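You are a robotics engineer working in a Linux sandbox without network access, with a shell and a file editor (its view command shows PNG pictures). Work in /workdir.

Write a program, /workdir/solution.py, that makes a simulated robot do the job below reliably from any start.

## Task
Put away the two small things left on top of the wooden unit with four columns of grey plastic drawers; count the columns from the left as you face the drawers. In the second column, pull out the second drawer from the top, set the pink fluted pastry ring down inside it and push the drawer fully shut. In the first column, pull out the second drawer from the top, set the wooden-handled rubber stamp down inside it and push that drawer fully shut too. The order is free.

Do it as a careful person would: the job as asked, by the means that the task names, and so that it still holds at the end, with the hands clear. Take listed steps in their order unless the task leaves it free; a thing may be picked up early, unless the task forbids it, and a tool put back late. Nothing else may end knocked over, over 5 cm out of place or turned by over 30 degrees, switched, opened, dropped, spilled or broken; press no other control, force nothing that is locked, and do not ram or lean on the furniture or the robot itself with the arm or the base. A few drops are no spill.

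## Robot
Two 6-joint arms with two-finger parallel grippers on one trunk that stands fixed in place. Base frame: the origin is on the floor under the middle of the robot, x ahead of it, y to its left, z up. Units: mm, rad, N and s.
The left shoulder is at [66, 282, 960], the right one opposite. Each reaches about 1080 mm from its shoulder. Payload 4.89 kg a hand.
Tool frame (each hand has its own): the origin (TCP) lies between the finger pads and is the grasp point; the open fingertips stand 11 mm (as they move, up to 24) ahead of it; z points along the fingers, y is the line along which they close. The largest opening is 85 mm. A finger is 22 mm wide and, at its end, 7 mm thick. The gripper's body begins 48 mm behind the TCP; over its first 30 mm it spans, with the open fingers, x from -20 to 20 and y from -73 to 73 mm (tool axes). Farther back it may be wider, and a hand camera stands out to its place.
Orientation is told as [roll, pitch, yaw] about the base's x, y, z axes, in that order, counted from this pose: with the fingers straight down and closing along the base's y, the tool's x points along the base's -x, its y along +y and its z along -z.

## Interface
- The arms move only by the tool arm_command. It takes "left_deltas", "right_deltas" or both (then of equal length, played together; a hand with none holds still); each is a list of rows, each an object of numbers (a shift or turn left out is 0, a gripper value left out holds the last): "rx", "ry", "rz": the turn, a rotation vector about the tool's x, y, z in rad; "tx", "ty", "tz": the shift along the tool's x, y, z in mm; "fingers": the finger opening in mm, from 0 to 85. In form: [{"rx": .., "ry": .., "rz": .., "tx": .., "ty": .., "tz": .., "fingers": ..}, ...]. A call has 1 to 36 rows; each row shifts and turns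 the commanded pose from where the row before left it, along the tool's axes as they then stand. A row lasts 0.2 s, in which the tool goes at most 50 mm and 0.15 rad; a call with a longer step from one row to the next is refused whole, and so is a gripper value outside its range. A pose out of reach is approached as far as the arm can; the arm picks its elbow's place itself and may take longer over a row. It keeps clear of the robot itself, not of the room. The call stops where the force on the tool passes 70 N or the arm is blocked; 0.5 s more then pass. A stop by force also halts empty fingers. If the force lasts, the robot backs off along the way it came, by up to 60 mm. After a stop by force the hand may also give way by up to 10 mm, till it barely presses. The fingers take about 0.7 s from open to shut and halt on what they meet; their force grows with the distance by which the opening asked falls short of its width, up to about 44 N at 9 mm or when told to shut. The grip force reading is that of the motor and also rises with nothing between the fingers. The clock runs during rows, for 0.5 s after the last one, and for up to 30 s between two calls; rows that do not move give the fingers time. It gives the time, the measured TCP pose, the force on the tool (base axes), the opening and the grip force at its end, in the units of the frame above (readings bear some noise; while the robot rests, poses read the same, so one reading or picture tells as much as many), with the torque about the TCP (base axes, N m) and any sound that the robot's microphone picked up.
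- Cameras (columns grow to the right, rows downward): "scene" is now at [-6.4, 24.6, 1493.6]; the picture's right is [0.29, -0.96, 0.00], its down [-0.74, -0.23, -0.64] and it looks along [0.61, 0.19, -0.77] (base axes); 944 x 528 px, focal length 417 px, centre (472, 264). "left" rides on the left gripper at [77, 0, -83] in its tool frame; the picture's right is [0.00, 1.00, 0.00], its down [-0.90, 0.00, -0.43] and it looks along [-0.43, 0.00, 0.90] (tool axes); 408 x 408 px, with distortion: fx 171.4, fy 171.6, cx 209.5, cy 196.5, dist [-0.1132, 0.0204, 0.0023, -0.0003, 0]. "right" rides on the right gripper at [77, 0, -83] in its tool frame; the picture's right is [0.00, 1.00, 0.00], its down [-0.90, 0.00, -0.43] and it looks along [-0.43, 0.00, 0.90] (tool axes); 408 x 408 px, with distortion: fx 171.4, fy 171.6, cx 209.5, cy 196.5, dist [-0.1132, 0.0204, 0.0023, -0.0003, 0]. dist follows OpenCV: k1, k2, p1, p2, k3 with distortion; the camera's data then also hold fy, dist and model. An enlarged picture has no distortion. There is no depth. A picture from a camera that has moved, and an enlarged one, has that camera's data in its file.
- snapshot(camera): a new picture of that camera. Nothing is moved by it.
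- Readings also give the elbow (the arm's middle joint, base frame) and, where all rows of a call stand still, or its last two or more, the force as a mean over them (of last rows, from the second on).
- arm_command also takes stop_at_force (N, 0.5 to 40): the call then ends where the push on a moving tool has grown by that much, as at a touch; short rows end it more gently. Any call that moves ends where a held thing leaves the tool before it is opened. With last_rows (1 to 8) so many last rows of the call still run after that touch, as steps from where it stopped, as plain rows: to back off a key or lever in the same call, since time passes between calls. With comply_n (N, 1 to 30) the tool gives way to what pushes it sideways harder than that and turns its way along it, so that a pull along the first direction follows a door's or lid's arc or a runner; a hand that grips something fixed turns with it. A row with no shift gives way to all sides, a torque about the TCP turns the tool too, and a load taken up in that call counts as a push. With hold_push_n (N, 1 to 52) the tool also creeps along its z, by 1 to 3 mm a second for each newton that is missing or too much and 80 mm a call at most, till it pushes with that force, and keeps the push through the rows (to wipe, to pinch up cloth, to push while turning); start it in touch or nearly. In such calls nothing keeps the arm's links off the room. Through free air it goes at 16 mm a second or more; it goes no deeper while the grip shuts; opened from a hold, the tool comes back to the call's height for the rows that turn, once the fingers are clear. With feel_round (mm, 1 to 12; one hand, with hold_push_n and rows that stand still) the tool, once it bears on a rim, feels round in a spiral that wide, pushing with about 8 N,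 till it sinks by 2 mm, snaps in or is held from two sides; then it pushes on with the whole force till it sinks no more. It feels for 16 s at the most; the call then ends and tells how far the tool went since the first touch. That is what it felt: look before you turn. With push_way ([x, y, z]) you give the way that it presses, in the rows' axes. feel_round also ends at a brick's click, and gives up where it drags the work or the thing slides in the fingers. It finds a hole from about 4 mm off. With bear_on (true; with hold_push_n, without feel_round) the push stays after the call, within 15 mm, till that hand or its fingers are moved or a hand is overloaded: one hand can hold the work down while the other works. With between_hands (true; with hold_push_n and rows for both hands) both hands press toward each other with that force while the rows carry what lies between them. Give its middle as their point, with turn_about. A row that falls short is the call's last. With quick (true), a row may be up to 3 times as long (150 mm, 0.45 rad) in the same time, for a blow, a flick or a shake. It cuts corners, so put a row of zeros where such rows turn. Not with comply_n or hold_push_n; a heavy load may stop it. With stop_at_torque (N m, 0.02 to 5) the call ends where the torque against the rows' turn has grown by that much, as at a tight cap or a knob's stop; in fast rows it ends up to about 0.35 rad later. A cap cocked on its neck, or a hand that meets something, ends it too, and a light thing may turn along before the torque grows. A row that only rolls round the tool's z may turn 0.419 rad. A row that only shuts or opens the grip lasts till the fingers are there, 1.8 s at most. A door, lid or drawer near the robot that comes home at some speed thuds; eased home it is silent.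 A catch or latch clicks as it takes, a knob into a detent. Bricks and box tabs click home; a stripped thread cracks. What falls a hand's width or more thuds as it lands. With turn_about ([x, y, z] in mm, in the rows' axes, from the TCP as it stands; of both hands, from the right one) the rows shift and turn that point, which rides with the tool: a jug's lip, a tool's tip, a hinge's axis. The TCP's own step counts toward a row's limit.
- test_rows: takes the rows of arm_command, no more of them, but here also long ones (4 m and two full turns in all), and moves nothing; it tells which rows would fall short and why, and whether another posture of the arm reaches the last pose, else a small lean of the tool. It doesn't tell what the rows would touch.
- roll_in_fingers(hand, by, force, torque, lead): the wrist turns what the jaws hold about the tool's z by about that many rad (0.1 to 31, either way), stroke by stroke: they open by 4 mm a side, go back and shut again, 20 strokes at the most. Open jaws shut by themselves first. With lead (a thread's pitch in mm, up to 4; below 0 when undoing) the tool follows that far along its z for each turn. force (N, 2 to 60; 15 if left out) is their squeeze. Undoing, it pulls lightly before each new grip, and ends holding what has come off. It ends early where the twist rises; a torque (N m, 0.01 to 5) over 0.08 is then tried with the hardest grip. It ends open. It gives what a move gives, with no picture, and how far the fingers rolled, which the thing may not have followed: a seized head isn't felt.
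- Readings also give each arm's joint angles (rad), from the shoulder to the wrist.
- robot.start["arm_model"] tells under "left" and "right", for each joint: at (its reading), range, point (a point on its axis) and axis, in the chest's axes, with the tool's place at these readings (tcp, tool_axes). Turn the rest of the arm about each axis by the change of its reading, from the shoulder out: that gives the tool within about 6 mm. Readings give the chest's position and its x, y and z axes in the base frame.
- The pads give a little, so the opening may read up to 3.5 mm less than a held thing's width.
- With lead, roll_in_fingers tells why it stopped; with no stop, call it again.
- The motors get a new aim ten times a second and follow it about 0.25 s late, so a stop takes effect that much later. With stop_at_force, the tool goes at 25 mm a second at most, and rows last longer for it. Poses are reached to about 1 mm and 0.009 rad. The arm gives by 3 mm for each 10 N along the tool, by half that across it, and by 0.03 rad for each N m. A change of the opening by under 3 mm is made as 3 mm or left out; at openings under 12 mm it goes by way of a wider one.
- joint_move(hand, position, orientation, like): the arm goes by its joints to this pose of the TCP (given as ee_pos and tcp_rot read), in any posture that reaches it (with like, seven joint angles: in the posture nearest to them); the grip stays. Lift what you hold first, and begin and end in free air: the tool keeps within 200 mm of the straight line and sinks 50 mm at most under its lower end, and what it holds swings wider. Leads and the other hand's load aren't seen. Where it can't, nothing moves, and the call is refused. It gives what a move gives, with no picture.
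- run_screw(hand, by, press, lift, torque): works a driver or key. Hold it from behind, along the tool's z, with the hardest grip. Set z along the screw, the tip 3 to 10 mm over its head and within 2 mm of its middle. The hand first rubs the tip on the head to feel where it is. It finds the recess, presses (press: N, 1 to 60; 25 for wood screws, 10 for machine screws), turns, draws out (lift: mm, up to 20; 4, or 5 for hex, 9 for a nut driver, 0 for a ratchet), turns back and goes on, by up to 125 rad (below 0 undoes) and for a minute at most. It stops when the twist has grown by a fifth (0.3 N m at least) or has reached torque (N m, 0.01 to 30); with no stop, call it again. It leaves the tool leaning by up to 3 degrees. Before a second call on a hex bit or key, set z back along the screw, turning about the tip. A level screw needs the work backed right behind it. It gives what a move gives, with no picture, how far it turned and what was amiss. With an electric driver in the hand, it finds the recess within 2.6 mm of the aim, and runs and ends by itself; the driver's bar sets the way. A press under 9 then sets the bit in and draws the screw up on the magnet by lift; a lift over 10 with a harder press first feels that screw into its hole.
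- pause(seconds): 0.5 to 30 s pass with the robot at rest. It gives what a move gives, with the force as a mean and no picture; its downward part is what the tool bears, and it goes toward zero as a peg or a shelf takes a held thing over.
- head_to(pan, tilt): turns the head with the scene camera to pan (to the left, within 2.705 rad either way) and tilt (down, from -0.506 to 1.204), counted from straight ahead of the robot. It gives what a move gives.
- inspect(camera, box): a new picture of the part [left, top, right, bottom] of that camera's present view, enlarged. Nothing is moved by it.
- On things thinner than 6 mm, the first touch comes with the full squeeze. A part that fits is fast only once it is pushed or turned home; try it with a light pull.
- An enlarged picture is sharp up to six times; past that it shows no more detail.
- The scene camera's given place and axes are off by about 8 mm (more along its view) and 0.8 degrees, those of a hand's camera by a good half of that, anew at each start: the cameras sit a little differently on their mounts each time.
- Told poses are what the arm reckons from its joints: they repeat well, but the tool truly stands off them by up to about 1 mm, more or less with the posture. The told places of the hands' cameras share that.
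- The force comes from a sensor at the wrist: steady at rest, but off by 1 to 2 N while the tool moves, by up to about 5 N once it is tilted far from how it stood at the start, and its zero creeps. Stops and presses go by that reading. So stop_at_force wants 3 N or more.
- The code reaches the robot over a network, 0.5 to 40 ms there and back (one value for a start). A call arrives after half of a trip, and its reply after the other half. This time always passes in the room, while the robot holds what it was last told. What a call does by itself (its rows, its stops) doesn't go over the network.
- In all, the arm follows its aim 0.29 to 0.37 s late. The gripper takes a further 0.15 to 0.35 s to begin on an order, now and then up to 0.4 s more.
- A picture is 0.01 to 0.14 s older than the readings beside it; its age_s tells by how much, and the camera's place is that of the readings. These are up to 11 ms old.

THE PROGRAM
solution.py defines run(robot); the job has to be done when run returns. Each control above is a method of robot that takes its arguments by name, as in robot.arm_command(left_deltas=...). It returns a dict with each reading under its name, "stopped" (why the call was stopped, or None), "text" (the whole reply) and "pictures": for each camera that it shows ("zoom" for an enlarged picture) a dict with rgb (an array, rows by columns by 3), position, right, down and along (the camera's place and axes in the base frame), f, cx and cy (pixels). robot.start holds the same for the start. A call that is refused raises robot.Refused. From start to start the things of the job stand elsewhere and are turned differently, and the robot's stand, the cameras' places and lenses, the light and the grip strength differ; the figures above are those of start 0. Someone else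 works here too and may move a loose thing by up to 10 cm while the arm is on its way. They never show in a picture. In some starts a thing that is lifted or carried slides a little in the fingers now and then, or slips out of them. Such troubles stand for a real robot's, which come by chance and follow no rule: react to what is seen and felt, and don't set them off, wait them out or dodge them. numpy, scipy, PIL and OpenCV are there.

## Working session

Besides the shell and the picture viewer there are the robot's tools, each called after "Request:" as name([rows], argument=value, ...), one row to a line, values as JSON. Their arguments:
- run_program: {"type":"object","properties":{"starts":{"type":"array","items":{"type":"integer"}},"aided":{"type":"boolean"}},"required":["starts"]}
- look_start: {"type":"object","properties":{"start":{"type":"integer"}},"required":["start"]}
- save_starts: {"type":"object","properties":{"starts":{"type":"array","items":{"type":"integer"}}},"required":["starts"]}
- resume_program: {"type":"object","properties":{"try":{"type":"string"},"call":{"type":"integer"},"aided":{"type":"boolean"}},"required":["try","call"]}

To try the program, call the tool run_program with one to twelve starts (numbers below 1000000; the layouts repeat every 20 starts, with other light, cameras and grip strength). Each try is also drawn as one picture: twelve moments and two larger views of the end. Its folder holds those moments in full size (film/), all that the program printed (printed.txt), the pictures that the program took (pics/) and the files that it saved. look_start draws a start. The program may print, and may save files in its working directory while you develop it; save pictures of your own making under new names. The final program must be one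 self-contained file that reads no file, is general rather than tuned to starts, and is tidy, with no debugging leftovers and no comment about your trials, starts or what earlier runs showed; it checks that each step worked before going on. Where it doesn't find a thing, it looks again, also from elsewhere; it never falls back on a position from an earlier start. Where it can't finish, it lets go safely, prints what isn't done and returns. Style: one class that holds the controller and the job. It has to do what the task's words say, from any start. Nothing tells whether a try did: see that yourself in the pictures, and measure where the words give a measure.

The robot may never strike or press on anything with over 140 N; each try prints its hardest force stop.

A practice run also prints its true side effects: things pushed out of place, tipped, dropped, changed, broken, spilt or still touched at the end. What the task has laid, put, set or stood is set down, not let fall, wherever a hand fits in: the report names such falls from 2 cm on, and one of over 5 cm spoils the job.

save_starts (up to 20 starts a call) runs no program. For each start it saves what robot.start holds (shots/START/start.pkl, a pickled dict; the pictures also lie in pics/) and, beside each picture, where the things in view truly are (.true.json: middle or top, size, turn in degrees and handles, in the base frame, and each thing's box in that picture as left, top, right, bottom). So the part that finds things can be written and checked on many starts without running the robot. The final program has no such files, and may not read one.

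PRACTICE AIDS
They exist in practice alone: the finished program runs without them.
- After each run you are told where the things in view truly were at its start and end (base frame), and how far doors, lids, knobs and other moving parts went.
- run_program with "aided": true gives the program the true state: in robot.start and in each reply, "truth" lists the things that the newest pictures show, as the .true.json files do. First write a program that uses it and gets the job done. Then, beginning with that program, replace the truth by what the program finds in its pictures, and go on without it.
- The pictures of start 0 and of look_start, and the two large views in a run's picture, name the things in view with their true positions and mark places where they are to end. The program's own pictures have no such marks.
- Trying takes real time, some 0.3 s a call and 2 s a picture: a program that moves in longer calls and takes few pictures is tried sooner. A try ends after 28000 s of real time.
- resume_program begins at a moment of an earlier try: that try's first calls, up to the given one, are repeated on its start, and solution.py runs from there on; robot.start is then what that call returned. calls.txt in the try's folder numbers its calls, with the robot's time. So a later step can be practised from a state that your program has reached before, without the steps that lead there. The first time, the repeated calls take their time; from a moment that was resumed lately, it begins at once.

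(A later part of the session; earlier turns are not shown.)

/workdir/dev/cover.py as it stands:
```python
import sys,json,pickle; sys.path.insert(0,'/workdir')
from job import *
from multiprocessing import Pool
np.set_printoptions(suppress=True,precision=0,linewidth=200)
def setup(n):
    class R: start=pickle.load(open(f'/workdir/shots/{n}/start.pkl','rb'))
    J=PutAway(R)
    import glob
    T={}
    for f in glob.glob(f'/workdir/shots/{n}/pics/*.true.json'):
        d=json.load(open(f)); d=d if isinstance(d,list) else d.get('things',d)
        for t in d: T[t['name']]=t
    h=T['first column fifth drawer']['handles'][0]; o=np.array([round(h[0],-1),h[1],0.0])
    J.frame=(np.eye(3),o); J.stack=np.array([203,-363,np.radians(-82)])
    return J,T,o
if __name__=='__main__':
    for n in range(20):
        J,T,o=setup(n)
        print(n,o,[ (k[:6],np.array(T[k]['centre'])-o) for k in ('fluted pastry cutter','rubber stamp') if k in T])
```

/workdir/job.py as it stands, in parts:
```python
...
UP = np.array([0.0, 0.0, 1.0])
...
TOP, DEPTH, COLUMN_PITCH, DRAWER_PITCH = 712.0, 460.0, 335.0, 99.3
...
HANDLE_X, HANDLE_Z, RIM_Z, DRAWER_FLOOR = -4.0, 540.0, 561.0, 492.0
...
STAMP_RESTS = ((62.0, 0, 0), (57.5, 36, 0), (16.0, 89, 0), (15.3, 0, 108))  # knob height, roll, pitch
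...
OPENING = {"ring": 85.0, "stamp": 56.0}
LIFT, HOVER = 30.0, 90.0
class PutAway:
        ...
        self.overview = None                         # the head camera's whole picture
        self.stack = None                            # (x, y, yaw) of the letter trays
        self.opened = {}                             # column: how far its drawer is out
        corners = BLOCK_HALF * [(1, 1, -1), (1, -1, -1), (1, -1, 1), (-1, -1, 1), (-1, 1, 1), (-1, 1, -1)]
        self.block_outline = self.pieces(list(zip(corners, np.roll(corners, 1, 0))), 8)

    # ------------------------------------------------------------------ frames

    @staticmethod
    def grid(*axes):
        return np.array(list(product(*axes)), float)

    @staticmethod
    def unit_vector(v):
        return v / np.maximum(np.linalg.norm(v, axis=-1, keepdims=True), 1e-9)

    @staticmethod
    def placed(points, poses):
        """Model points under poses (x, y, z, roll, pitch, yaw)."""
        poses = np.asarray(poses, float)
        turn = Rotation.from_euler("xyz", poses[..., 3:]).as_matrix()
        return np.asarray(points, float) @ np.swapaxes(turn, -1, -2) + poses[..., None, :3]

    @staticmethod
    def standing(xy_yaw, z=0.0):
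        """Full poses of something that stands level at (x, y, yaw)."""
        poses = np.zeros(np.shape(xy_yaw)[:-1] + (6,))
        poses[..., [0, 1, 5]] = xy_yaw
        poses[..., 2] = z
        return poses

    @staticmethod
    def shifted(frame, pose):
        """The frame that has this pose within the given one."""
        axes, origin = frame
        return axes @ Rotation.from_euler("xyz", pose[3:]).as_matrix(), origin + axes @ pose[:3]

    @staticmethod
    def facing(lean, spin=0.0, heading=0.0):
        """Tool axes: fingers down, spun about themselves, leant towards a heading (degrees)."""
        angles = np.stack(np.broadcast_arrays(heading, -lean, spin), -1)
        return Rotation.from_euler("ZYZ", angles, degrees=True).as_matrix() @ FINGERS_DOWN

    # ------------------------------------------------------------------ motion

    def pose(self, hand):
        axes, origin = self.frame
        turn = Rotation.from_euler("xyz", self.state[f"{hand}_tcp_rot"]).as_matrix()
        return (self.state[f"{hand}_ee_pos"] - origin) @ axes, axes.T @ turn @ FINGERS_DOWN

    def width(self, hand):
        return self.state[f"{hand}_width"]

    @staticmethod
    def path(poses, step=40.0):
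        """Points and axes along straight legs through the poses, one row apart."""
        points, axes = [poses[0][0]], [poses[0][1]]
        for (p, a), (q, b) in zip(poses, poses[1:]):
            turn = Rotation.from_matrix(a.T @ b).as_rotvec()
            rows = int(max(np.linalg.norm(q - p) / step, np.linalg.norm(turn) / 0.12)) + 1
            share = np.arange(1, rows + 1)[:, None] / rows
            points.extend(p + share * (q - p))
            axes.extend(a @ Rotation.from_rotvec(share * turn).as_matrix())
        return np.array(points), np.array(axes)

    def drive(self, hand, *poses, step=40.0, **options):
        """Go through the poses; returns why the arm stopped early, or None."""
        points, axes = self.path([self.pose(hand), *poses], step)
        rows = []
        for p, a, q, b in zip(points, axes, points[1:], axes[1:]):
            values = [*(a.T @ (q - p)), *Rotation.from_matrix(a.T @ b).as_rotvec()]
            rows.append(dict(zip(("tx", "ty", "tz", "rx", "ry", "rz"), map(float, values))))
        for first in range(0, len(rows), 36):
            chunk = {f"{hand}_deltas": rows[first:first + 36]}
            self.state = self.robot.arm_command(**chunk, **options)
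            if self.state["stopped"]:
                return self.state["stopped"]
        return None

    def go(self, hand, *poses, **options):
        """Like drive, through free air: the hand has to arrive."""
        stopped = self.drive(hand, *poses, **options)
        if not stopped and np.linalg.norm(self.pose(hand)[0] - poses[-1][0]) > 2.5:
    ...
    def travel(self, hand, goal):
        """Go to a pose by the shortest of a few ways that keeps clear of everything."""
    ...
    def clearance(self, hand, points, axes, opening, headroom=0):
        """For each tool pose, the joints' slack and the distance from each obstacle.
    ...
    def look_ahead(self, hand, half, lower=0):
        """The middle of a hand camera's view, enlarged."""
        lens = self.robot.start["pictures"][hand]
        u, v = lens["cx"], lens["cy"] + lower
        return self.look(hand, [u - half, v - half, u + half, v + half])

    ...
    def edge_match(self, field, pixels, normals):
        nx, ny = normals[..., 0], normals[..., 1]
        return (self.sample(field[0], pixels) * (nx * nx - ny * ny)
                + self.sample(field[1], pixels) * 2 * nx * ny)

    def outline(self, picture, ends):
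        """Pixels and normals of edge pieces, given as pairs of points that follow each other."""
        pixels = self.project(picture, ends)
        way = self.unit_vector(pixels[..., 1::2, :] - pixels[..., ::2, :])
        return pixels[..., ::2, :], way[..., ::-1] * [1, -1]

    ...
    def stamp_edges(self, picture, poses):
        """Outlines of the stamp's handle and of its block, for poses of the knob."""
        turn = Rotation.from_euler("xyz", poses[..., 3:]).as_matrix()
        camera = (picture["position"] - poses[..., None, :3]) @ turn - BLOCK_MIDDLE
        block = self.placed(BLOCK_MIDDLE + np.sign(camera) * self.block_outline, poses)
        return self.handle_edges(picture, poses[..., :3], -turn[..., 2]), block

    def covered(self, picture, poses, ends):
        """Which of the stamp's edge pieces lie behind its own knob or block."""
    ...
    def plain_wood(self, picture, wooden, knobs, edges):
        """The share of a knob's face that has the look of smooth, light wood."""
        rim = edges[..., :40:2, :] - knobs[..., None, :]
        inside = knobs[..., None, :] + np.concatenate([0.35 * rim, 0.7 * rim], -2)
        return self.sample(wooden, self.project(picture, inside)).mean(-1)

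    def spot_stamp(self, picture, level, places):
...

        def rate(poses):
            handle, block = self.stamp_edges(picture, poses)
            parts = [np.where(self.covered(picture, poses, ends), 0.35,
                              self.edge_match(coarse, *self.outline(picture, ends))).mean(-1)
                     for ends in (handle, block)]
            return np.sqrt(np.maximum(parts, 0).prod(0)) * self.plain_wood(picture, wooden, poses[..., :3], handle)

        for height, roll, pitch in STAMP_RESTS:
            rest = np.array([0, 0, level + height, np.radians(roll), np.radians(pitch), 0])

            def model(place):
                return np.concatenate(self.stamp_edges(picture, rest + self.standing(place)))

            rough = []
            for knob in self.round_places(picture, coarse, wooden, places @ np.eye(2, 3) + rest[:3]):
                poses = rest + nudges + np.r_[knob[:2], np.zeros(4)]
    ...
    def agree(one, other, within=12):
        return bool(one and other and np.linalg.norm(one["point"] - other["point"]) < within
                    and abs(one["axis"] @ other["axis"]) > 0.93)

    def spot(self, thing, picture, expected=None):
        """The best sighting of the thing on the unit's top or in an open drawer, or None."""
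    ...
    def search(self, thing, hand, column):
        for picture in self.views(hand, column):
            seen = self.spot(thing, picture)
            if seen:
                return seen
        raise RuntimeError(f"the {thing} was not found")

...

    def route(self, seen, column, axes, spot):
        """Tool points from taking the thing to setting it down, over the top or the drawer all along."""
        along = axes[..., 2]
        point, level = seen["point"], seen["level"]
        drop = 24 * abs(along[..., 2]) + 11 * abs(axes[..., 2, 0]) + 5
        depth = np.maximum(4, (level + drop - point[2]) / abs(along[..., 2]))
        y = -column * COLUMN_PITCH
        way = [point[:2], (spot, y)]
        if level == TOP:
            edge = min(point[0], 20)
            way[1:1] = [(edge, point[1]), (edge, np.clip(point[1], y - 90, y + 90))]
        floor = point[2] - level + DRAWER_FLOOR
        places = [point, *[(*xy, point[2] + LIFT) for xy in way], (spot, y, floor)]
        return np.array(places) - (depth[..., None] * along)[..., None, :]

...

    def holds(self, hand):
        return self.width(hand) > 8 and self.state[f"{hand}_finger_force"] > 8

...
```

```bash
cd /workdir; cat dev/wrap.py; cat dev/evalstamp.py; cat dev/ratings.py; ls runs; ls dev
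```

```text
import pickle, time, traceback
class Dev(PutAway):
    USE_TRUTH = False
    def __init__(self, robot):
        super().__init__(robot); self.log=[]; self.truth={}
        me=self
        class R:
            start=robot.start; Refused=robot.Refused
            def __getattr__(s,n):
                def f(**k):
                    r=getattr(robot,n)(**k); me.note(r)
                    if n=='arm_command':
                        h='left' if 'left_deltas' in k else 'right'
                        ax,o=me.frame
                        print(f"  {r['time']:.0f}s {h[0]} n{len(k[h+'_deltas'])}",((r[h+'_ee_pos']-o)@ax).round(1),'F',r[h+'_force'],'w',r[h+'_width'],r[h+'_finger_force'],(r['stopped'] or '')[:110],[l for l in r['text'].split('\n') if 'sound' in l.lower()] or '')
                    return r
                return f
        self.robot=R(); self.note(robot.start)
    def note(self,r):
        for t in r.get('truth',None) or []:
            if 'centre' in t: self.truth[t['name']]=t
    def origin(self):
        if 'first column fifth drawer' not in self.truth: return None
        t=self.truth['first column fifth drawer']; return np.array([t['handles'][0][0]+t['now'],t['handles'][0][1],0.0]).round(-1)*[1,0,0]+[0,t['handles'][0][1],0]
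    def look(self,camera,box):
        p=super().look(camera,box)
        self.log.append(dict(camera=camera,picture=p,frame=self.frame,head_frame=self.head_frame,lens={k:v.copy() for k,v in self.lens_shift.items()},state={k:v for k,v in self.state.items() if k not in('pictures','truth')},truth=dict(self.truth),origin=self.origin(),opened=dict(self.opened),why=[f.name for f in traceback.extract_stack()][-4:-1],stack=self.stack))
        return p
    def calibrate(self,hand,*a):
        m=super().calibrate(hand,*a); print('calibrate',hand,self.lens_shift[hand].round(1),m); return m
    def spot_unit(self,picture):
        pose,m=super().spot_unit(picture); print('unit',pose[:3].round(1),np.degrees(pose[3:]).round(2),round(m,2),'true',self.origin()); return pose,m
    def spot_stack(self,picture):
        r=super().spot_stack(picture); print('stack',None if r is None else (r*[1,1,57.3]).round(1))
        return np.array([203,-363,np.radians(-82)]) if self.USE_TRUTH else r
    def spot_column(self,picture,column):
        place,m=super().spot_column(picture,column)
        f=self.shifted(self.frame,self.standing(place)); print('column',column,f[1].round(1),np.degrees(f[0][1,0]).round(2),round(m,2),'true',self.origin())
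        if self.USE_TRUTH: self.frame=(np.eye(3),self.origin()); return np.zeros(3),1
        return place,m
    def spot(self,thing,picture,*a):
        t0=time.process_time(); r=super().spot(thing,picture,*a)
        t=self.truth.get({'ring':'fluted pastry cutter','stamp':'rubber stamp'}[thing]); tr=None
        if t and self.origin() is not None:
            p=np.array(t['centre'],float)-self.origin(); ax=UP
            if thing=='stamp':
                k=np.array(t['handles'][0],float)-self.origin(); ax=self.unit_vector(p-k); p=k-ax
            tr=dict(point=p,axis=ax,level=TOP if p[2]>700 else DRAWER_FLOOR,match=1)
        print('spot',thing,r and (r['point'].round(1),r['axis'].round(2),float(round(r['match'],2))),'true',tr and (tr['point'],t['tilt']),'cpu',round(time.process_time()-t0,1))
        return tr if self.USE_TRUTH else r
    def plan(self,*a):
        t0=time.process_time(); r=super().plan(*a); print('plan z',r and (r[0][:,2].round(2),'y',r[0][:,1].round(2),r[1:]),'cpu',round(time.process_time()-t0,1)); return r
    def attempt(self,missing,step,*a):
        ok=super().attempt(missing,step,*a)
        if not ok: print('NOT DONE',missing,file=self.out)
        return ok
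    def press_home(self,*a):
        r=super().press_home(*a); print('press_home',r); return r
def run(robot):
    np.set_printoptions(suppress=True)
    import sys
    out=sys.stdout; sys.stdout=open('trace.txt','w',buffering=1)
    d=Dev(robot); d.out=out
    try: d.run()
    except Exception as e:
        traceback.print_exc(file=sys.stdout); print('FAILED',repr(e),file=out)
    finally:
        sys.stdout=out
        pickle.dump(d.log,open('log.pkl','wb'))
import sys; sys.path.insert(0,'/workdir/dev')
from col import *
import time,os
from multiprocessing import Pool
np.set_printoptions(suppress=True,precision=1,linewidth=200)
def bestof(g): return max(g,key=lambda r:r[0],default=(0,None,None))
def prep(e):
    J=PutAway(Fake); J.frame=e['frame']; J.state=e['state']; J.opened=e['opened']; J.stack=e['stack']
    p=dict(e['picture']); p['hidden']=J.behind_fingers(p,e['camera']); return J,p
def truth(e,name='rubber stamp'):
    t=e['truth'].get(name)
    if not t or e['origin'] is None: return None
    if name!='rubber stamp': return np.array(t['centre'],float)-e['origin'],UP
    k=np.array(t['handles'][0],float)-e['origin']; c=np.array(t['centre'],float)-e['origin']; a=(c-k)/np.linalg.norm(c-k); return k-a,a
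def data(pats):
    out=[]
    for pat in pats:
        for d,e in entries(pat,'look') if 0 else [(d,e) for d in sorted(glob.glob(pat)) for e in pickle.load(open(d+'/log.pkl','rb'))]:
            if not any(w in e['why'] for w in ('calibrate','settle_frame','survey')): out.append((d,e))
    return out
def one(de):
    d,e=de; J,p=prep(e); tr=truth(e); t0=time.time()
    res=[]
    for level,places in J.surfaces(p):
        near=np.linalg.norm(places-tr[0][:2],axis=1)<45 if tr and (tr[0][2]>700)==(level>700) else np.zeros(len(places),bool)
        a=bestof(J.spot_stamp(p,level,places))
        isT=a[1] is not None and tr is not None and np.linalg.norm(a[1]-tr[0])<20
        if isT:
            res.append(('T',a))
            if (~near).any(): res.append(('F',bestof(J.spot_stamp(p,level,places[~near]))))
        else:
            res.append(('F',a))
            if near.any(): res.append(('t',bestof(J.spot_stamp(p,level,places[near]))))
    T=max([r for r in res if r[0] in 'Tt'],key=lambda r:r[1][0],default=None); F=max([r for r in res if r[0]=='F'],key=lambda r:r[1][0],default=None)
    return d,e['camera'],tr,T and T[1],F and F[1],time.time()-t0
if __name__=='__main__':
    D=data(sys.argv[1:]); print(len(D))
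    with Pool(2) as P: R=P.map(one,D,chunksize=4)
    pickle.dump((D,R),open('/tmp/stamp_eval.pkl','wb'))
    T=np.array([r[3][0] for r in R if r[3] is not None]); F=np.array([r[4][0] for r in R if r[4] is not None])
    print('true',len(T),(np.sort(T)[:25]*100).round(),'median',np.median(T)); print('false',len(F),(np.sort(F)[-25:]*100).round(),np.median(F)); print('time',np.mean([r[5] for r in R]))
    for i,r in enumerate(R):
        if r[3] is not None and r[3][1] is not None:
            err=np.linalg.norm(r[3][1]-r[2][0]); ang=np.degrees(np.arccos(np.clip(r[3][2]@r[2][1],-1,1)))
            if r[3][0]<0.33 or err>(9 if r[1]=='scene' else 5) or ang>12: print(i,r[0][5:],r[1],'T %.2f err %.1f ang %.0f'%(r[3][0],err,ang),'F %.2f'%(r[4][0] if r[4] else 0),r[2][0])
import sys; sys.path.insert(0,'/workdir/dev')
from evalstamp import *
np.set_printoptions(precision=2)
D,C=pickle.load(open('/tmp/cands.pkl','rb'))
def field(J,p,blur,soft,chroma):
    c=J.log_colours(p,blur)
    if chroma: c=c+chroma*(c-c.mean(-1,keepdims=True))
    gy,gx=np.gradient(c*blur,axis=(0,1)); xx,yy,xy=(gx*gx).mean(-1),(gy*gy).mean(-1),(gx*gy).mean(-1)
    s=np.sqrt(xx+yy)+1e-6; sc=s*(s+soft); return np.where(p['hidden'],0,((xx-yy)/sc,2*xy/sc))
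V=[(b,s,c,pw,cv) for b in (0.8,1.2) for s,c in ((0.02,0),(0.04,0),(0.04,2),(0.07,2),(0.07,4)) for pw in (1,3) for cv in ('none','skip')]
def f(a):
    (d,e),cs=a; J,p=prep(e); out=[]; F={}
    r,g,b=np.moveaxis(J.log_colours(p,1.0),-1,0)
    for kind,m,pose,size in cs:
        wooden=((r-b>0.15)&(g-b>0.06)&((r-g>0.06)|(r>np.log(255)))&(r>np.log(55))&(np.hypot(*np.gradient(g))*size<0.08)&~p['hidden']).astype(np.float32)
        E=J.stamp_edges(p,pose); pw_=J.plain_wood(p,wooden,pose[:3],E[0]); cov=[J.covered(p,pose,x) for x in E]; O=[J.outline(p,x) for x in E]; row=[]
        for bl,s,c,pw,cv in V:
            key=(max(1,bl*size),s,c)
            if key not in F: F[key]=field(J,p,*key)
            parts=[]
            for o,h in zip(O,cov):
                mm=J.edge_match(F[key],*o)
                if pw>1:
                    L=np.hypot(J.sample(F[key][0],o[0]),J.sample(F[key][1],o[0]))+1e-6; mm=L*np.maximum(mm/L,0)**pw
                parts.append(max(mm.mean() if cv=='none' else (mm*~h).sum()/((~h).sum()*0.6+0.4*len(h)),0))
            row.append(np.sqrt(parts[0]*parts[1])*pw_)
        out.append((kind,row))
    return out
with Pool(2) as P: S=P.map(f,list(zip(D,C)),chunksize=4)
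for i,v in enumerate(V):
    best=lambda k:np.array([max([r[i] for kk,r in s if kk==k],default=0) for s in S])
    T,F,W=best('T'),best('F'),best('W'); t=T[T>0]; Fs=np.sort(F)
    print(v,'T5%% %.2f T15%% %.2f med %.2f | F max %.2f 5th %.2f | missed at Fmax %d, at 5th %d of %d | wrong wins %d'%(*np.percentile(t,[5,15,50]),Fs[-1],Fs[-5],(t<Fs[-1]).sum(),(t<Fs[-5]).sum(),len(t),((W>T)&(T>0)).sum()))
002_start0
003_start0
004_start0
005_start0
006_start0
006_start1
006_start12
006_start18
006_start19
006_start2
006_start5
006_start9
007_start10
007_start3
007_start4
007_start6
007_start7
007_start8
008_start24
008_start31
008_start37
009_start30
009_start42
009_start45
009_start51
009_start53
009_start56
010_start20
010_start21
010_start22
010_start23
010_start26
base.py
brief.py
cam.py
cands.py
col.py
collect.py
cover.py
cover2.py
evalcol.py
evalring.py
evalstamp.py
falselevel.py
grid.py
inject.py
job_v1.py
job_v2.py
job_v3.py
kin.py
mont.py
ratings.py
showstamp.py
wrap.py
```

```bash
cd /workdir; cp job.py dev/job_v4.py; python - <<'EOF'
s=open('job.py').read()
old=s[s.index("        def rate(poses):"):s.index("        for height, roll, pitch in STAMP_RESTS:")]
new='''        def rate(poses):
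            handle, block = self.stamp_edges(picture, poses)
            parts = []
            for ends in (handle, block):
                shown = ~self.covered(picture, poses, ends)
                match = self.edge_match(coarse, *self.outline(picture, ends))
                parts.append(np.maximum((match * shown).mean(-1), 0) / (0.4 + 0.6 * shown.mean(-1)))
            return np.sqrt(parts[0] * parts[1]) * self.plain_wood(picture, wooden, poses[..., :3], handle)

'''
s=s.replace(old,new)
open('job.py','w').write(s)
EOF
cat dev/col.py; cat dev/cover2.py; cat dev/falselevel.py; awk 'length>100' job.py | wc -l;  awk 'length>110' job.py | wc -l; nproc
```

```text
import sys,pickle,glob,numpy as np,cv2
sys.path.insert(0,'/workdir')
import importlib, job
from job import *
class Fake: start={}
def entries(pat='runs/006_start*',why='settle_frame'):
    for d in sorted(glob.glob(pat)):
        for e in pickle.load(open(d+'/log.pkl','rb')):
            if why in e['why']: yield d,e
def truepic(e):
    # picture in true unit frame
    p=dict(e['picture']); ax,o=e['frame'] if e['camera']!='scene' else e['head_frame']
    p['position']=ax@p['position']+o-e['origin']
    for n in('right','down','along'): p[n]=ax@p[n]
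    return p
def draw(J,p,pts,sc=2,col=(255,0,0),im=None):
    if im is None: im=cv2.resize(p['rgb'],None,fx=sc,fy=sc,interpolation=cv2.INTER_CUBIC)
    for u,v in J.project(p,pts): 
        if abs(u)<5000 and abs(v)<5000: cv2.circle(im,(int(round((u+.5)*sc-.5)),int(round((v+.5)*sc-.5))),1,col,-1)
    return im
if __name__=='__main__':
    J=PutAway(Fake); ims=[]
    for d,e in entries('runs/006_start1'):
        p=truepic(e); c=1 if e['camera']=='right' else 0
        print(p['rgb'].shape,p['position'],p['f'])
        ends=J.pieces(J.frame_lines([c])+J.drawer_lines(c,(-1,0,1)),8)[::2]
        ims.append(draw(J,p,ends,1))
    cv2.imwrite('/tmp/o.png',np.hstack(ims)[...,::-1])
import sys; sys.path.insert(0,'/workdir/dev')
from cover import *
def job(n):
    J,T,o=setup(n); rng=np.random.default_rng(n); out=[]
    for thing,name,hand,col in (('ring','fluted pastry cutter','right',1),('stamp','rubber stamp','left',0)):
        J.opened={col:237}; c=np.array(T[name]['centre'])-o; bad=[]; k=0
        while k<(8 if thing=='ring' else 12):
            a=rng.uniform(0,6.28); p=c[:2]+rng.uniform(60,100)*np.array([np.cos(a),np.sin(a)])
            loc=Rotation.from_euler('z',-J.stack[2]).apply(np.r_[p-J.stack[:2],0])[:2]
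            if p[0]<25 or p[1]>150 or np.linalg.norm(np.maximum(abs(loc)-STACK_SIZE[:2]/2,0))<36: continue
            k+=1
            seen=dict(point=np.r_[p,727 if thing=='ring' else 774],axis=UP,level=TOP)
            if J.plan(thing,seen,hand,col) is None: bad.append(tuple(p.round().astype(int).tolist()))
        out.append(bad)
    return n,o,out
if __name__=='__main__':
    with Pool(2) as P:
        for r in P.map(job,range(20)): print(*r)
import sys; sys.path.insert(0,'/workdir/dev')
from evalstamp import *
def two(de):
    d,e=de; J,p=prep(e); tr=truth(e)
    if tr:
        m=p['hidden'].astype(np.uint8)
        for t,r in ((0,22),(25,20),(50,38)):
            q=tr[0]+t*tr[1]; z=(q-p['position'])@p['along']
            if z>30: cv2.circle(m,tuple(int(v) for v in np.clip(J.project(p,q),-9999,9999)),int(r*p['f']/z),1,-1)
        p['hidden']=m>0
    a=max([bestof(J.spot_stamp(p,l,pl)) for l,pl in J.surfaces(p)],key=lambda r:r[0],default=(0,None,None))
    return d,e['camera'],tr,None,a,0
if __name__=='__main__':
    D=data(sys.argv[1:])
    with Pool(2) as P: R=P.map(two,D,chunksize=4)
    R0=pickle.load(open('/tmp/stamp_eval.pkl','rb'))[1]
    R=[r[:3]+(q[3],)+r[4:] for r,q in zip(R,R0)]
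    pickle.dump((D,R),open('/tmp/stamp_eval.pkl','wb'))
    F=np.array([r[4][0] for r in R]); print((np.sort(F)[-30:]*100).round())
30
10
2
```

```bash
cd /workdir; export OMP_NUM_THREADS=1; time python dev/evalstamp.py 'runs/007*' 'runs/008*' 'runs/010*' 2>&1 | tail -40
```

```text
229
true 158 [20. 25. 28. 37. 39. 45. 45. 46. 46. 47. 48. 48. 48. 49. 49. 49. 49. 49. 49. 49. 49. 50. 50. 51. 51.] median 0.598885131518881
false 229 [35. 35. 36. 36. 36. 36. 36. 36. 37. 38. 38. 38. 38. 38. 38. 39. 39. 39. 40. 40. 41. 42. 42. 42. 42.] 0.2949664991736003
time 1.494553567020133
53 008_start24 scene T 0.28 err 13.3 ang 60 F 0.22 [-197.   61.  508.]
74 008_start24 left T 0.39 err 7.8 ang 7 F 0.00 [ -47.3 -103.7  508. ]
80 008_start24 left T 0.37 err 2.1 ang 25 F 0.33 [124.6 -16.2 728. ]
89 008_start24 left T 0.51 err 5.2 ang 4 F 0.24 [126.8 -52.6 728. ]
110 008_start31 left T 0.71 err 5.1 ang 3 F 0.10 [-191.9  -60.7  506.7]
173 010_start22 left T 0.20 err 4.3 ang 1 F 0.29 [-52.1  64.2 506.7]
217 010_start26 right T 0.25 err 61.7 ang 89 F 0.27 [  60. -129.  774.]
real	2m54.660s
user	5m36.631s
sys	0m3.813s
```

```bash
cd /workdir; export OMP_NUM_THREADS=1; cat dev/cover.py; time python dev/cover2.py; python - <<'EOF'
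import sys; sys.path.insert(0,'/workdir/dev')
from cover import *
for n in range(20):
    J,T,o=setup(n)
    print(n,o,(np.array(T['fluted pastry cutter']['centre'])-o).round(),(np.array(T['rubber stamp']['centre'])-o).round(),(J.stack*[1,1,57.3]).round())
print(list(T))
EOF
```

```text
import sys,json,pickle; sys.path.insert(0,'/workdir')
from job import *
from multiprocessing import Pool
np.set_printoptions(suppress=True,precision=0,linewidth=200)
def setup(n):
    class R: start=pickle.load(open(f'/workdir/shots/{n}/start.pkl','rb'))
    J=PutAway(R)
    import glob
    T={}
    for f in glob.glob(f'/workdir/shots/{n}/pics/*.true.json'):
        d=json.load(open(f)); d=d if isinstance(d,list) else d.get('things',d)
        for t in d: T[t['name']]=t
    h=T['first column fifth drawer']['handles'][0]; o=np.array([round(h[0],-1),h[1],0.0])
    J.frame=(np.eye(3),o); J.stack=np.array([203,-363,np.radians(-82)])
    return J,T,o
if __name__=='__main__':
    for n in range(20):
        J,T,o=setup(n)
        print(n,o,[ (k[:6],np.array(T[k]['centre'])-o) for k in ('fluted pastry cutter','rubber stamp') if k in T])
0 [770. 278.   0.] [[], []]
1 [770. 328.   0.] [[], []]
2 [770. 178.   0.] [[], [(323, -95)]]
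3 [720. 278.   0.] [[], []]
4 [720. 328.   0.] [[], []]
5 [770. 278.   0.] [[], [(333, -137), (321, -132), (311, -137)]]
6 [720. 228.   0.] [[], []]
7 [820. 278.   0.] [[], []]
8 [770. 228.   0.] [[], []]
9 [720. 378.   0.] [[], []]
10 [820. 278.   0.] [[], []]
11 [720. 178.   0.] [[], []]
12 [870. 328.   0.] [[], []]
13 [820. 328.   0.] [[], []]
14 [720. 328.   0.] [[], []]
15 [820. 378.   0.] [[], []]
16 [820. 228.   0.] [[], []]
17 [720. 278.   0.] [[], []]
18 [820. 278.   0.] [[], []]
19 [670. 228.   0.] [[], []]
0 [770. 278.   0.] [  50. -568.  727.] [ 53.  25. 751.] [ 203. -363.  -82.]
1 [770. 328.   0.] [  50. -568.  727.] [ 47. -56. 751.] [ 203. -363.  -82.]
2 [770. 178.   0.] [  50. -568.  727.] [ 230. -107.  751.] [ 203. -363.  -82.]
3 [720. 278.   0.] [  50. -568.  727.] [ 142. -109.  751.] [ 203. -363.  -82.]
4 [720. 328.   0.] [  50. -568.  727.] [ 64. -56. 751.] [ 203. -363.  -82.]
5 [770. 278.   0.] [  50. -568.  727.] [ 244. -132.  751.] [ 203. -363.  -82.]
6 [720. 228.   0.] [  50. -568.  727.] [  60. -129.  751.] [ 203. -363.  -82.]
7 [820. 278.   0.] [  50. -568.  727.] [  75. -118.  751.] [ 203. -363.  -82.]
8 [770. 228.   0.] [  50. -568.  727.] [  27. -149.  751.] [ 203. -363.  -82.]
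9 [720. 378.   0.] [  50. -568.  727.] [ 39.   8. 751.] [ 203. -363.  -82.]
10 [820. 278.   0.] [  50. -568.  727.] [  37. -104.  751.] [ 203. -363.  -82.]
11 [720. 178.   0.] [  50. -568.  727.] [  67. -126.  751.] [ 203. -363.  -82.]
12 [870. 328.   0.] [  50. -568.  727.] [  84. -127.  751.] [ 203. -363.  -82.]
13 [820. 328.   0.] [  50. -568.  727.] [  59. -110.  751.] [ 203. -363.  -82.]
14 [720. 328.   0.] [  50. -568.  727.] [ 33.  28. 751.] [ 203. -363.  -82.]
15 [820. 378.   0.] [  50. -568.  727.] [ 106. -115.  751.] [ 203. -363.  -82.]
16 [820. 228.   0.] [  50. -568.  727.] [ 27. -59. 751.] [ 203. -363.  -82.]
17 [720. 278.   0.] [  50. -568.  727.] [ 30. -57. 751.] [ 203. -363.  -82.]
18 [820. 278.   0.] [  50. -568.  727.] [ 198. -117.  751.] [ 203. -363.  -82.]
19 [670. 228.   0.] [  50. -568.  727.] [ 47. -65. 751.] [ 203. -363.  -82.]
['second column fifth drawer', 'fluted pastry cutter', 'first column fifth drawer', 'rubber stamp', 'letter tray', 'drawing paper sheet', 'first column top drawer']
real	3m59.059s
user	6m57.698s
sys	0m13.197s
```

```bash
cd /workdir; python - <<'EOF'
s=open('job.py').read()
a=s.index("    def route(self, seen, column, axes, spot):"); b=s.index("    def holds(self, hand):")
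new='''    @staticmethod
    def route(seen, goal, axes):
        """Tool points from taking the thing to setting it down, never over the room's floor."""
        along = axes[..., 2]
        point, level = seen["point"], seen["level"]
        drop = 24 * abs(along[..., 2]) + 11 * abs(axes[..., 2, 0]) + 5
        depth = np.maximum(4, (level + drop - point[2]) / abs(along[..., 2]))
        x, y, floor = goal
        way = [point[:2], (x, y)]
        if level > floor:
            edge = min(point[0], 20)
            way[1:1] = [(edge, point[1]), (edge, np.clip(point[1], y - 90, y + 90))]
        places = [point, *[(*xy, point[2] + LIFT) for xy in way], (x, y, point[2] - level + floor)]
        return np.array(places) - (depth[..., None] * along)[..., None, :]

    def best_way(self, thing, seen, hand, goals, bearing):
        """The hand's axes and the goal that leave the most room on the whole way, or None."""
        upright = abs(seen["axis"][2]) > 0.9
        spins = (0, -25, 25) if thing == "stamp" and upright else (0,)
        lean, spin, heading = self.grid(np.arange(-35, 76, 10), spins, np.arange(-135, 136, 10)).T
        axes = self.facing(lean, spin, heading)
        awkward = 0.3 * ((lean - 15) / 30) ** 2 + 0.3 * ((heading - bearing) / 90) ** 2
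        awkward += 0.2 * abs(spin) / 25
        if not upright:
            awkward += 30 * (axes[:, :, 1] @ seen["axis"]) ** 2
        least, best = 100, None
        for goal in goals:
            stops = self.route(seen, goal, axes)
            clear = HOVER * axes[:, None, :, 2]
            stops = np.concatenate([stops[:, :1] - clear, stops, stops[:, -1:] - clear], 1)
            between = [stops[:, :-1] + share * np.diff(stops, axis=1) for share in (0.33, 0.67)]
            points = np.concatenate([stops, *between], 1)
            room = self.clearance(hand, points, axes[:, None], OPENING[thing]).min(1)
            cost = awkward + np.exp(-np.maximum(room, -50) / 10).sum(1) + 100 * (room.min(1) < -2)
            if cost.min() < least:
                least, best = cost.min(), (axes[cost.argmin()], goal)
        return best

    def plan(self, thing, seen, hand, column, bearing):
        """A way into the drawer or, for a thing too far back for that, to the front of the top."""
        goals = [(x, -column * COLUMN_PITCH, DRAWER_FLOOR) for x in (-110, -90, -70)]
        plan = self.best_way(thing, seen, hand, goals, bearing)
        x, y, _ = seen["point"]
        if not plan and x > 180:
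            plan = self.best_way(thing, seen, hand, [(x - 120, y, TOP)], bearing)
        return plan

    def close_in(self, thing, seen, hand, column):
        """Bring the hand over the thing until a look from there finds it in place."""
        bearings = [0, 70, -70]
        for _ in range(9):
            plan, now = self.plan(thing, seen, hand, column, bearings[0]), None
            if plan:
                axes, goal = plan
                self.travel(hand, (self.route(seen, goal, axes)[0] - HOVER * axes[:, 2], axes))
                now = self.spot(thing, self.look_ahead(hand, 110, lower=-20), seen)
                if self.agree(now, seen):
                    return axes, self.route(now, goal, axes)
            if not now:
                now = self.search(thing, hand, column)
                if not plan and self.agree(now, seen):
                    raise RuntimeError(f"the {hand} hand cannot get at it")
                bearings.append(bearings.pop(0))
            seen = now
        raise RuntimeError("it was not found where it had been seen")

'''
s=s[:a]+new+s[b:]
open('job.py','w').write(s)
EOF
cat > dev/cover3.py <<'EOF'
import sys; sys.path.insert(0,'/workdir/dev')
from cover import *
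import time
np.set_printoptions(precision=2)
for n,pts in ((2,[(323,-95),(330,-107),(300,-40),(300,-170)]),(5,[(333,-137),(344,-132),(311,-137),(320,-70),(320,-190)]),(18,[(298,-117)])):
    J,T,o=setup(n); J.opened={0:237}
    for p in pts:
        t=time.time()
        r=J.plan('stamp',dict(point=np.r_[p,774.],axis=UP,level=TOP),'left',0,0)
        print(n,p,r and (r[0][:,2],r[1]),round(time.time()-t,1))
EOF
OMP_NUM_THREADS=1 python dev/cover3.py; awk 'length>100 {print FNR": "$0}' job.py
```

```text
2 (323, -95) None 2.3
2 (330, -107) None 2.3
2 (300, -40) (array([ 0.82, -0.07, -0.57]), (np.float64(180.0), np.float64(-40.0), 712.0)) 2.3
2 (300, -170) None 2.3
5 (333, -137) None 2.2
5 (344, -132) None 2.2
5 (311, -137) (array([ 0.74, -0.35, -0.57]), (np.float64(191.0), np.float64(-137.0), 712.0)) 2.2
5 (320, -70) (array([ 0.68, -0.18, -0.71]), (-70, 0.0, 492.0)) 1.8
5 (320, -190) None 2.2
18 (298, -117) None 2.2
28: STAMP_RESTS = ((62.0, 0, 0), (57.5, 36, 0), (16.0, 89, 0), (15.3, 0, 108))  # knob height, roll, pitch
48:         corners = BLOCK_HALF * [(1, 1, -1), (1, -1, -1), (1, -1, 1), (-1, -1, 1), (-1, 1, 1), (-1, 1, -1)]
196:         return (np.stack(balls, -2) - origin) @ turn, np.array([65, 55, 55, 55, 60, 75, 55, 68, 55, 65]), slack
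274:             radii = picture["f"] * balls[:, 3] / ((centres - picture["position"]) @ picture["along"])
401:         pad = np.array([[(11, outer, tip - 3), (11, outer, heel)], [(11, inner + 1, tip - 3), (11, inner + 1, heel)],
402:                         [(-11, inner, tip - 3), (-11, inner, heel)], [(9, inner, tip), (-9, inner, tip)],
403:                         [(10.5, inner, tip - 0.5), (10.5, outer, tip - 0.5)], [(11, inner, heel), (11, outer, heel)]])
412:         shift, match = self.fit_edges(picture, self.edge_field(picture, 1.0), model, rough, [3, 3, 3], (5, 3, 2))
423:         return lines + [[(FRONT_X, left, z), (FRONT_X, right, z)] for z in (TOP - 1, TOP - 19.5, 54)]
426:         """Lower edges of the drawers' handles, rims and fronts; row 0 is the second from the top."""
440:         wood = np.r_[self.grid([0], posts, heights), self.grid([5, 30], along, [TOP]), self.grid([0], along, [70])]
443:         places = self.grid(np.arange(500, 1101, 15), np.arange(-100, 701, 12), np.radians(np.arange(-24, 25, 2)))
448:         corners = [(0, LEFT_END, TOP), (DEPTH, LEFT_END, TOP), (DEPTH, RIGHT_END, TOP), (0, RIGHT_END, TOP)]
450:         return self.fit_edges(picture, self.edge_field(picture, 1.0), lambda pose: self.placed(ends, pose), self.standing(places[contrast.argmax()]),
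464:         pose, match = self.fit_edges(picture, self.edge_field(picture, 1.0), model, rough, [5, 5, 1, 0.004, 0.004, 0.02], (5, 3, 2))
493:             (x, y, yaw), misfit = self.fit_blob(picture, blob, rims[:, ::-1] if on_edge else rims, height)
512:         points = knob[..., None, :] + offsets * axis[..., None, :] + radii * (cos * first + sin * second)
556:         coarse, fine = [np.where(picture["hidden"], 0, self.edge_field(picture, b)) for b in (blur, 1.0)]
558:         wooden = ((red - blue > 0.15) & (green - blue > 0.06) & ((red - green > 0.06) | (red > np.log(255))) & (red > np.log(55))
559:                   & (np.hypot(*np.gradient(green)) * size < 0.08) & ~picture["hidden"]).astype(np.float32)
569:             return np.sqrt(parts[0] * parts[1]) * self.plain_wood(picture, wooden, poses[..., :3], handle)
578:             for knob in self.round_places(picture, coarse, wooden, places @ np.eye(2, 3) + rest[:3]):
583:                 place = self.fit_edges(picture, fine, model, start, [3, 3, 0.2], (3 * size, 2 * size, 1.5))[0]
641:         regions.insert(1, self.grid([-300, 20], [middle - 170, middle + 170], [DRAWER_FLOOR, RIM_Z]))
647:         for x, y, z, lean in ((-90, 0, 700, 5), (-60, 0, 900, 20), (-90, -220, 900, 20), (-90, 120, 980, 30)):
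710:                                 self.clearance(hand, *self.pushing_pose(column, out + 25), 0).min()) < 5:
```

```bash
cd /workdir; cat > dev/cover4.py <<'EOF'
import sys; sys.path.insert(0,'/workdir/dev')
from cover import *
np.set_printoptions(precision=0)
for n,pts in ((2,[(323,-95),(300,-170)]),(5,[(333,-137),(320,-190)]),(18,[(298,-117)])):
    J,T,o=setup(n); J.opened={0:237}
    for p in pts:
        seen=dict(point=np.r_[p,774.],axis=UP,level=TOP)
        G=J.grid(np.arange(-35, 76, 5),(0,-25,25,-60,60,90,-90),np.arange(-135, 136, 5)); lean,spin,heading=G.T
        axes=J.facing(lean,spin,heading)
        st=J.route(seen,(p[0]-120,p[1],TOP),axes)
        room=J.clearance('left',st,axes[:,None],56).min(1)
        for i in np.argsort(-room.min(1))[:3]: print(n,p,G[i],room[i])
EOF
OMP_NUM_THREADS=1 python dev/cover4.py
```

```text
2 (323, -95) [ 60.  90. -20.] [-22. 240. 735. 125.  19.  23.  21. 251. 234. 211. 186.]
2 (323, -95) [ 60. -60. -20.] [-22. 240. 736. 124.  19.  24.  62. 251. 234. 211. 186.]
2 (323, -95) [ 60.  60. -20.] [-22. 240. 736. 132.  19.  24.  41. 251. 234. 210. 186.]
2 (300, -170) [ 60. -25. -25.] [-26. 235. 729. 146.  70.  17. -22. 248. 226. 190. 198.]
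2 (300, -170) [ 60.   0. -25.] [-26. 235. 722. 150.  70.  10. -26. 237. 226. 172. 198.]
2 (300, -170) [ 60. -90. -25.] [-26. 235. 735. 149.  70.  23.  -5. 251. 226. 192. 198.]
5 (333, -137) [ 60. -90. -15.] [-16. 242. 735. 115.  82.  23.  33. 251. 236. 189. 199.]
5 (333, -137) [ 60. -25. -15.] [-16. 242. 729. 116.  82.  17.   2. 251. 236. 189. 199.]
5 (333, -137) [ 60. -60. -15.] [-16. 242. 736. 115.  82.  24.  21. 251. 236. 189. 199.]
5 (320, -190) [ 60. -90. -20.] [-18. 240. 735. 128. 115.  23. -16. 251. 232. 183. 213.]
5 (320, -190) [ 55. -90. -20.] [-18. 245. 736. 127. 117.  24. -18. 274. 254. 206. 234.]
5 (320, -190) [ 60. -90. -25.] [-19. 241. 735. 129.  99.  23. -18. 251. 236. 186. 206.]
18 (298, -117) [ 60. -60. -15.] [-25. 243. 736. 150.  63.  24.  41. 251. 218. 195. 194.]
18 (298, -117) [ 60.  25. -15.] [-25. 243. 729. 163.  63.  17.  19. 241. 218. 174. 194.]
18 (298, -117) [ 60.   0. -15.] [-25. 243. 722. 156.  63.  10.  18. 235. 218. 175. 194.]
```

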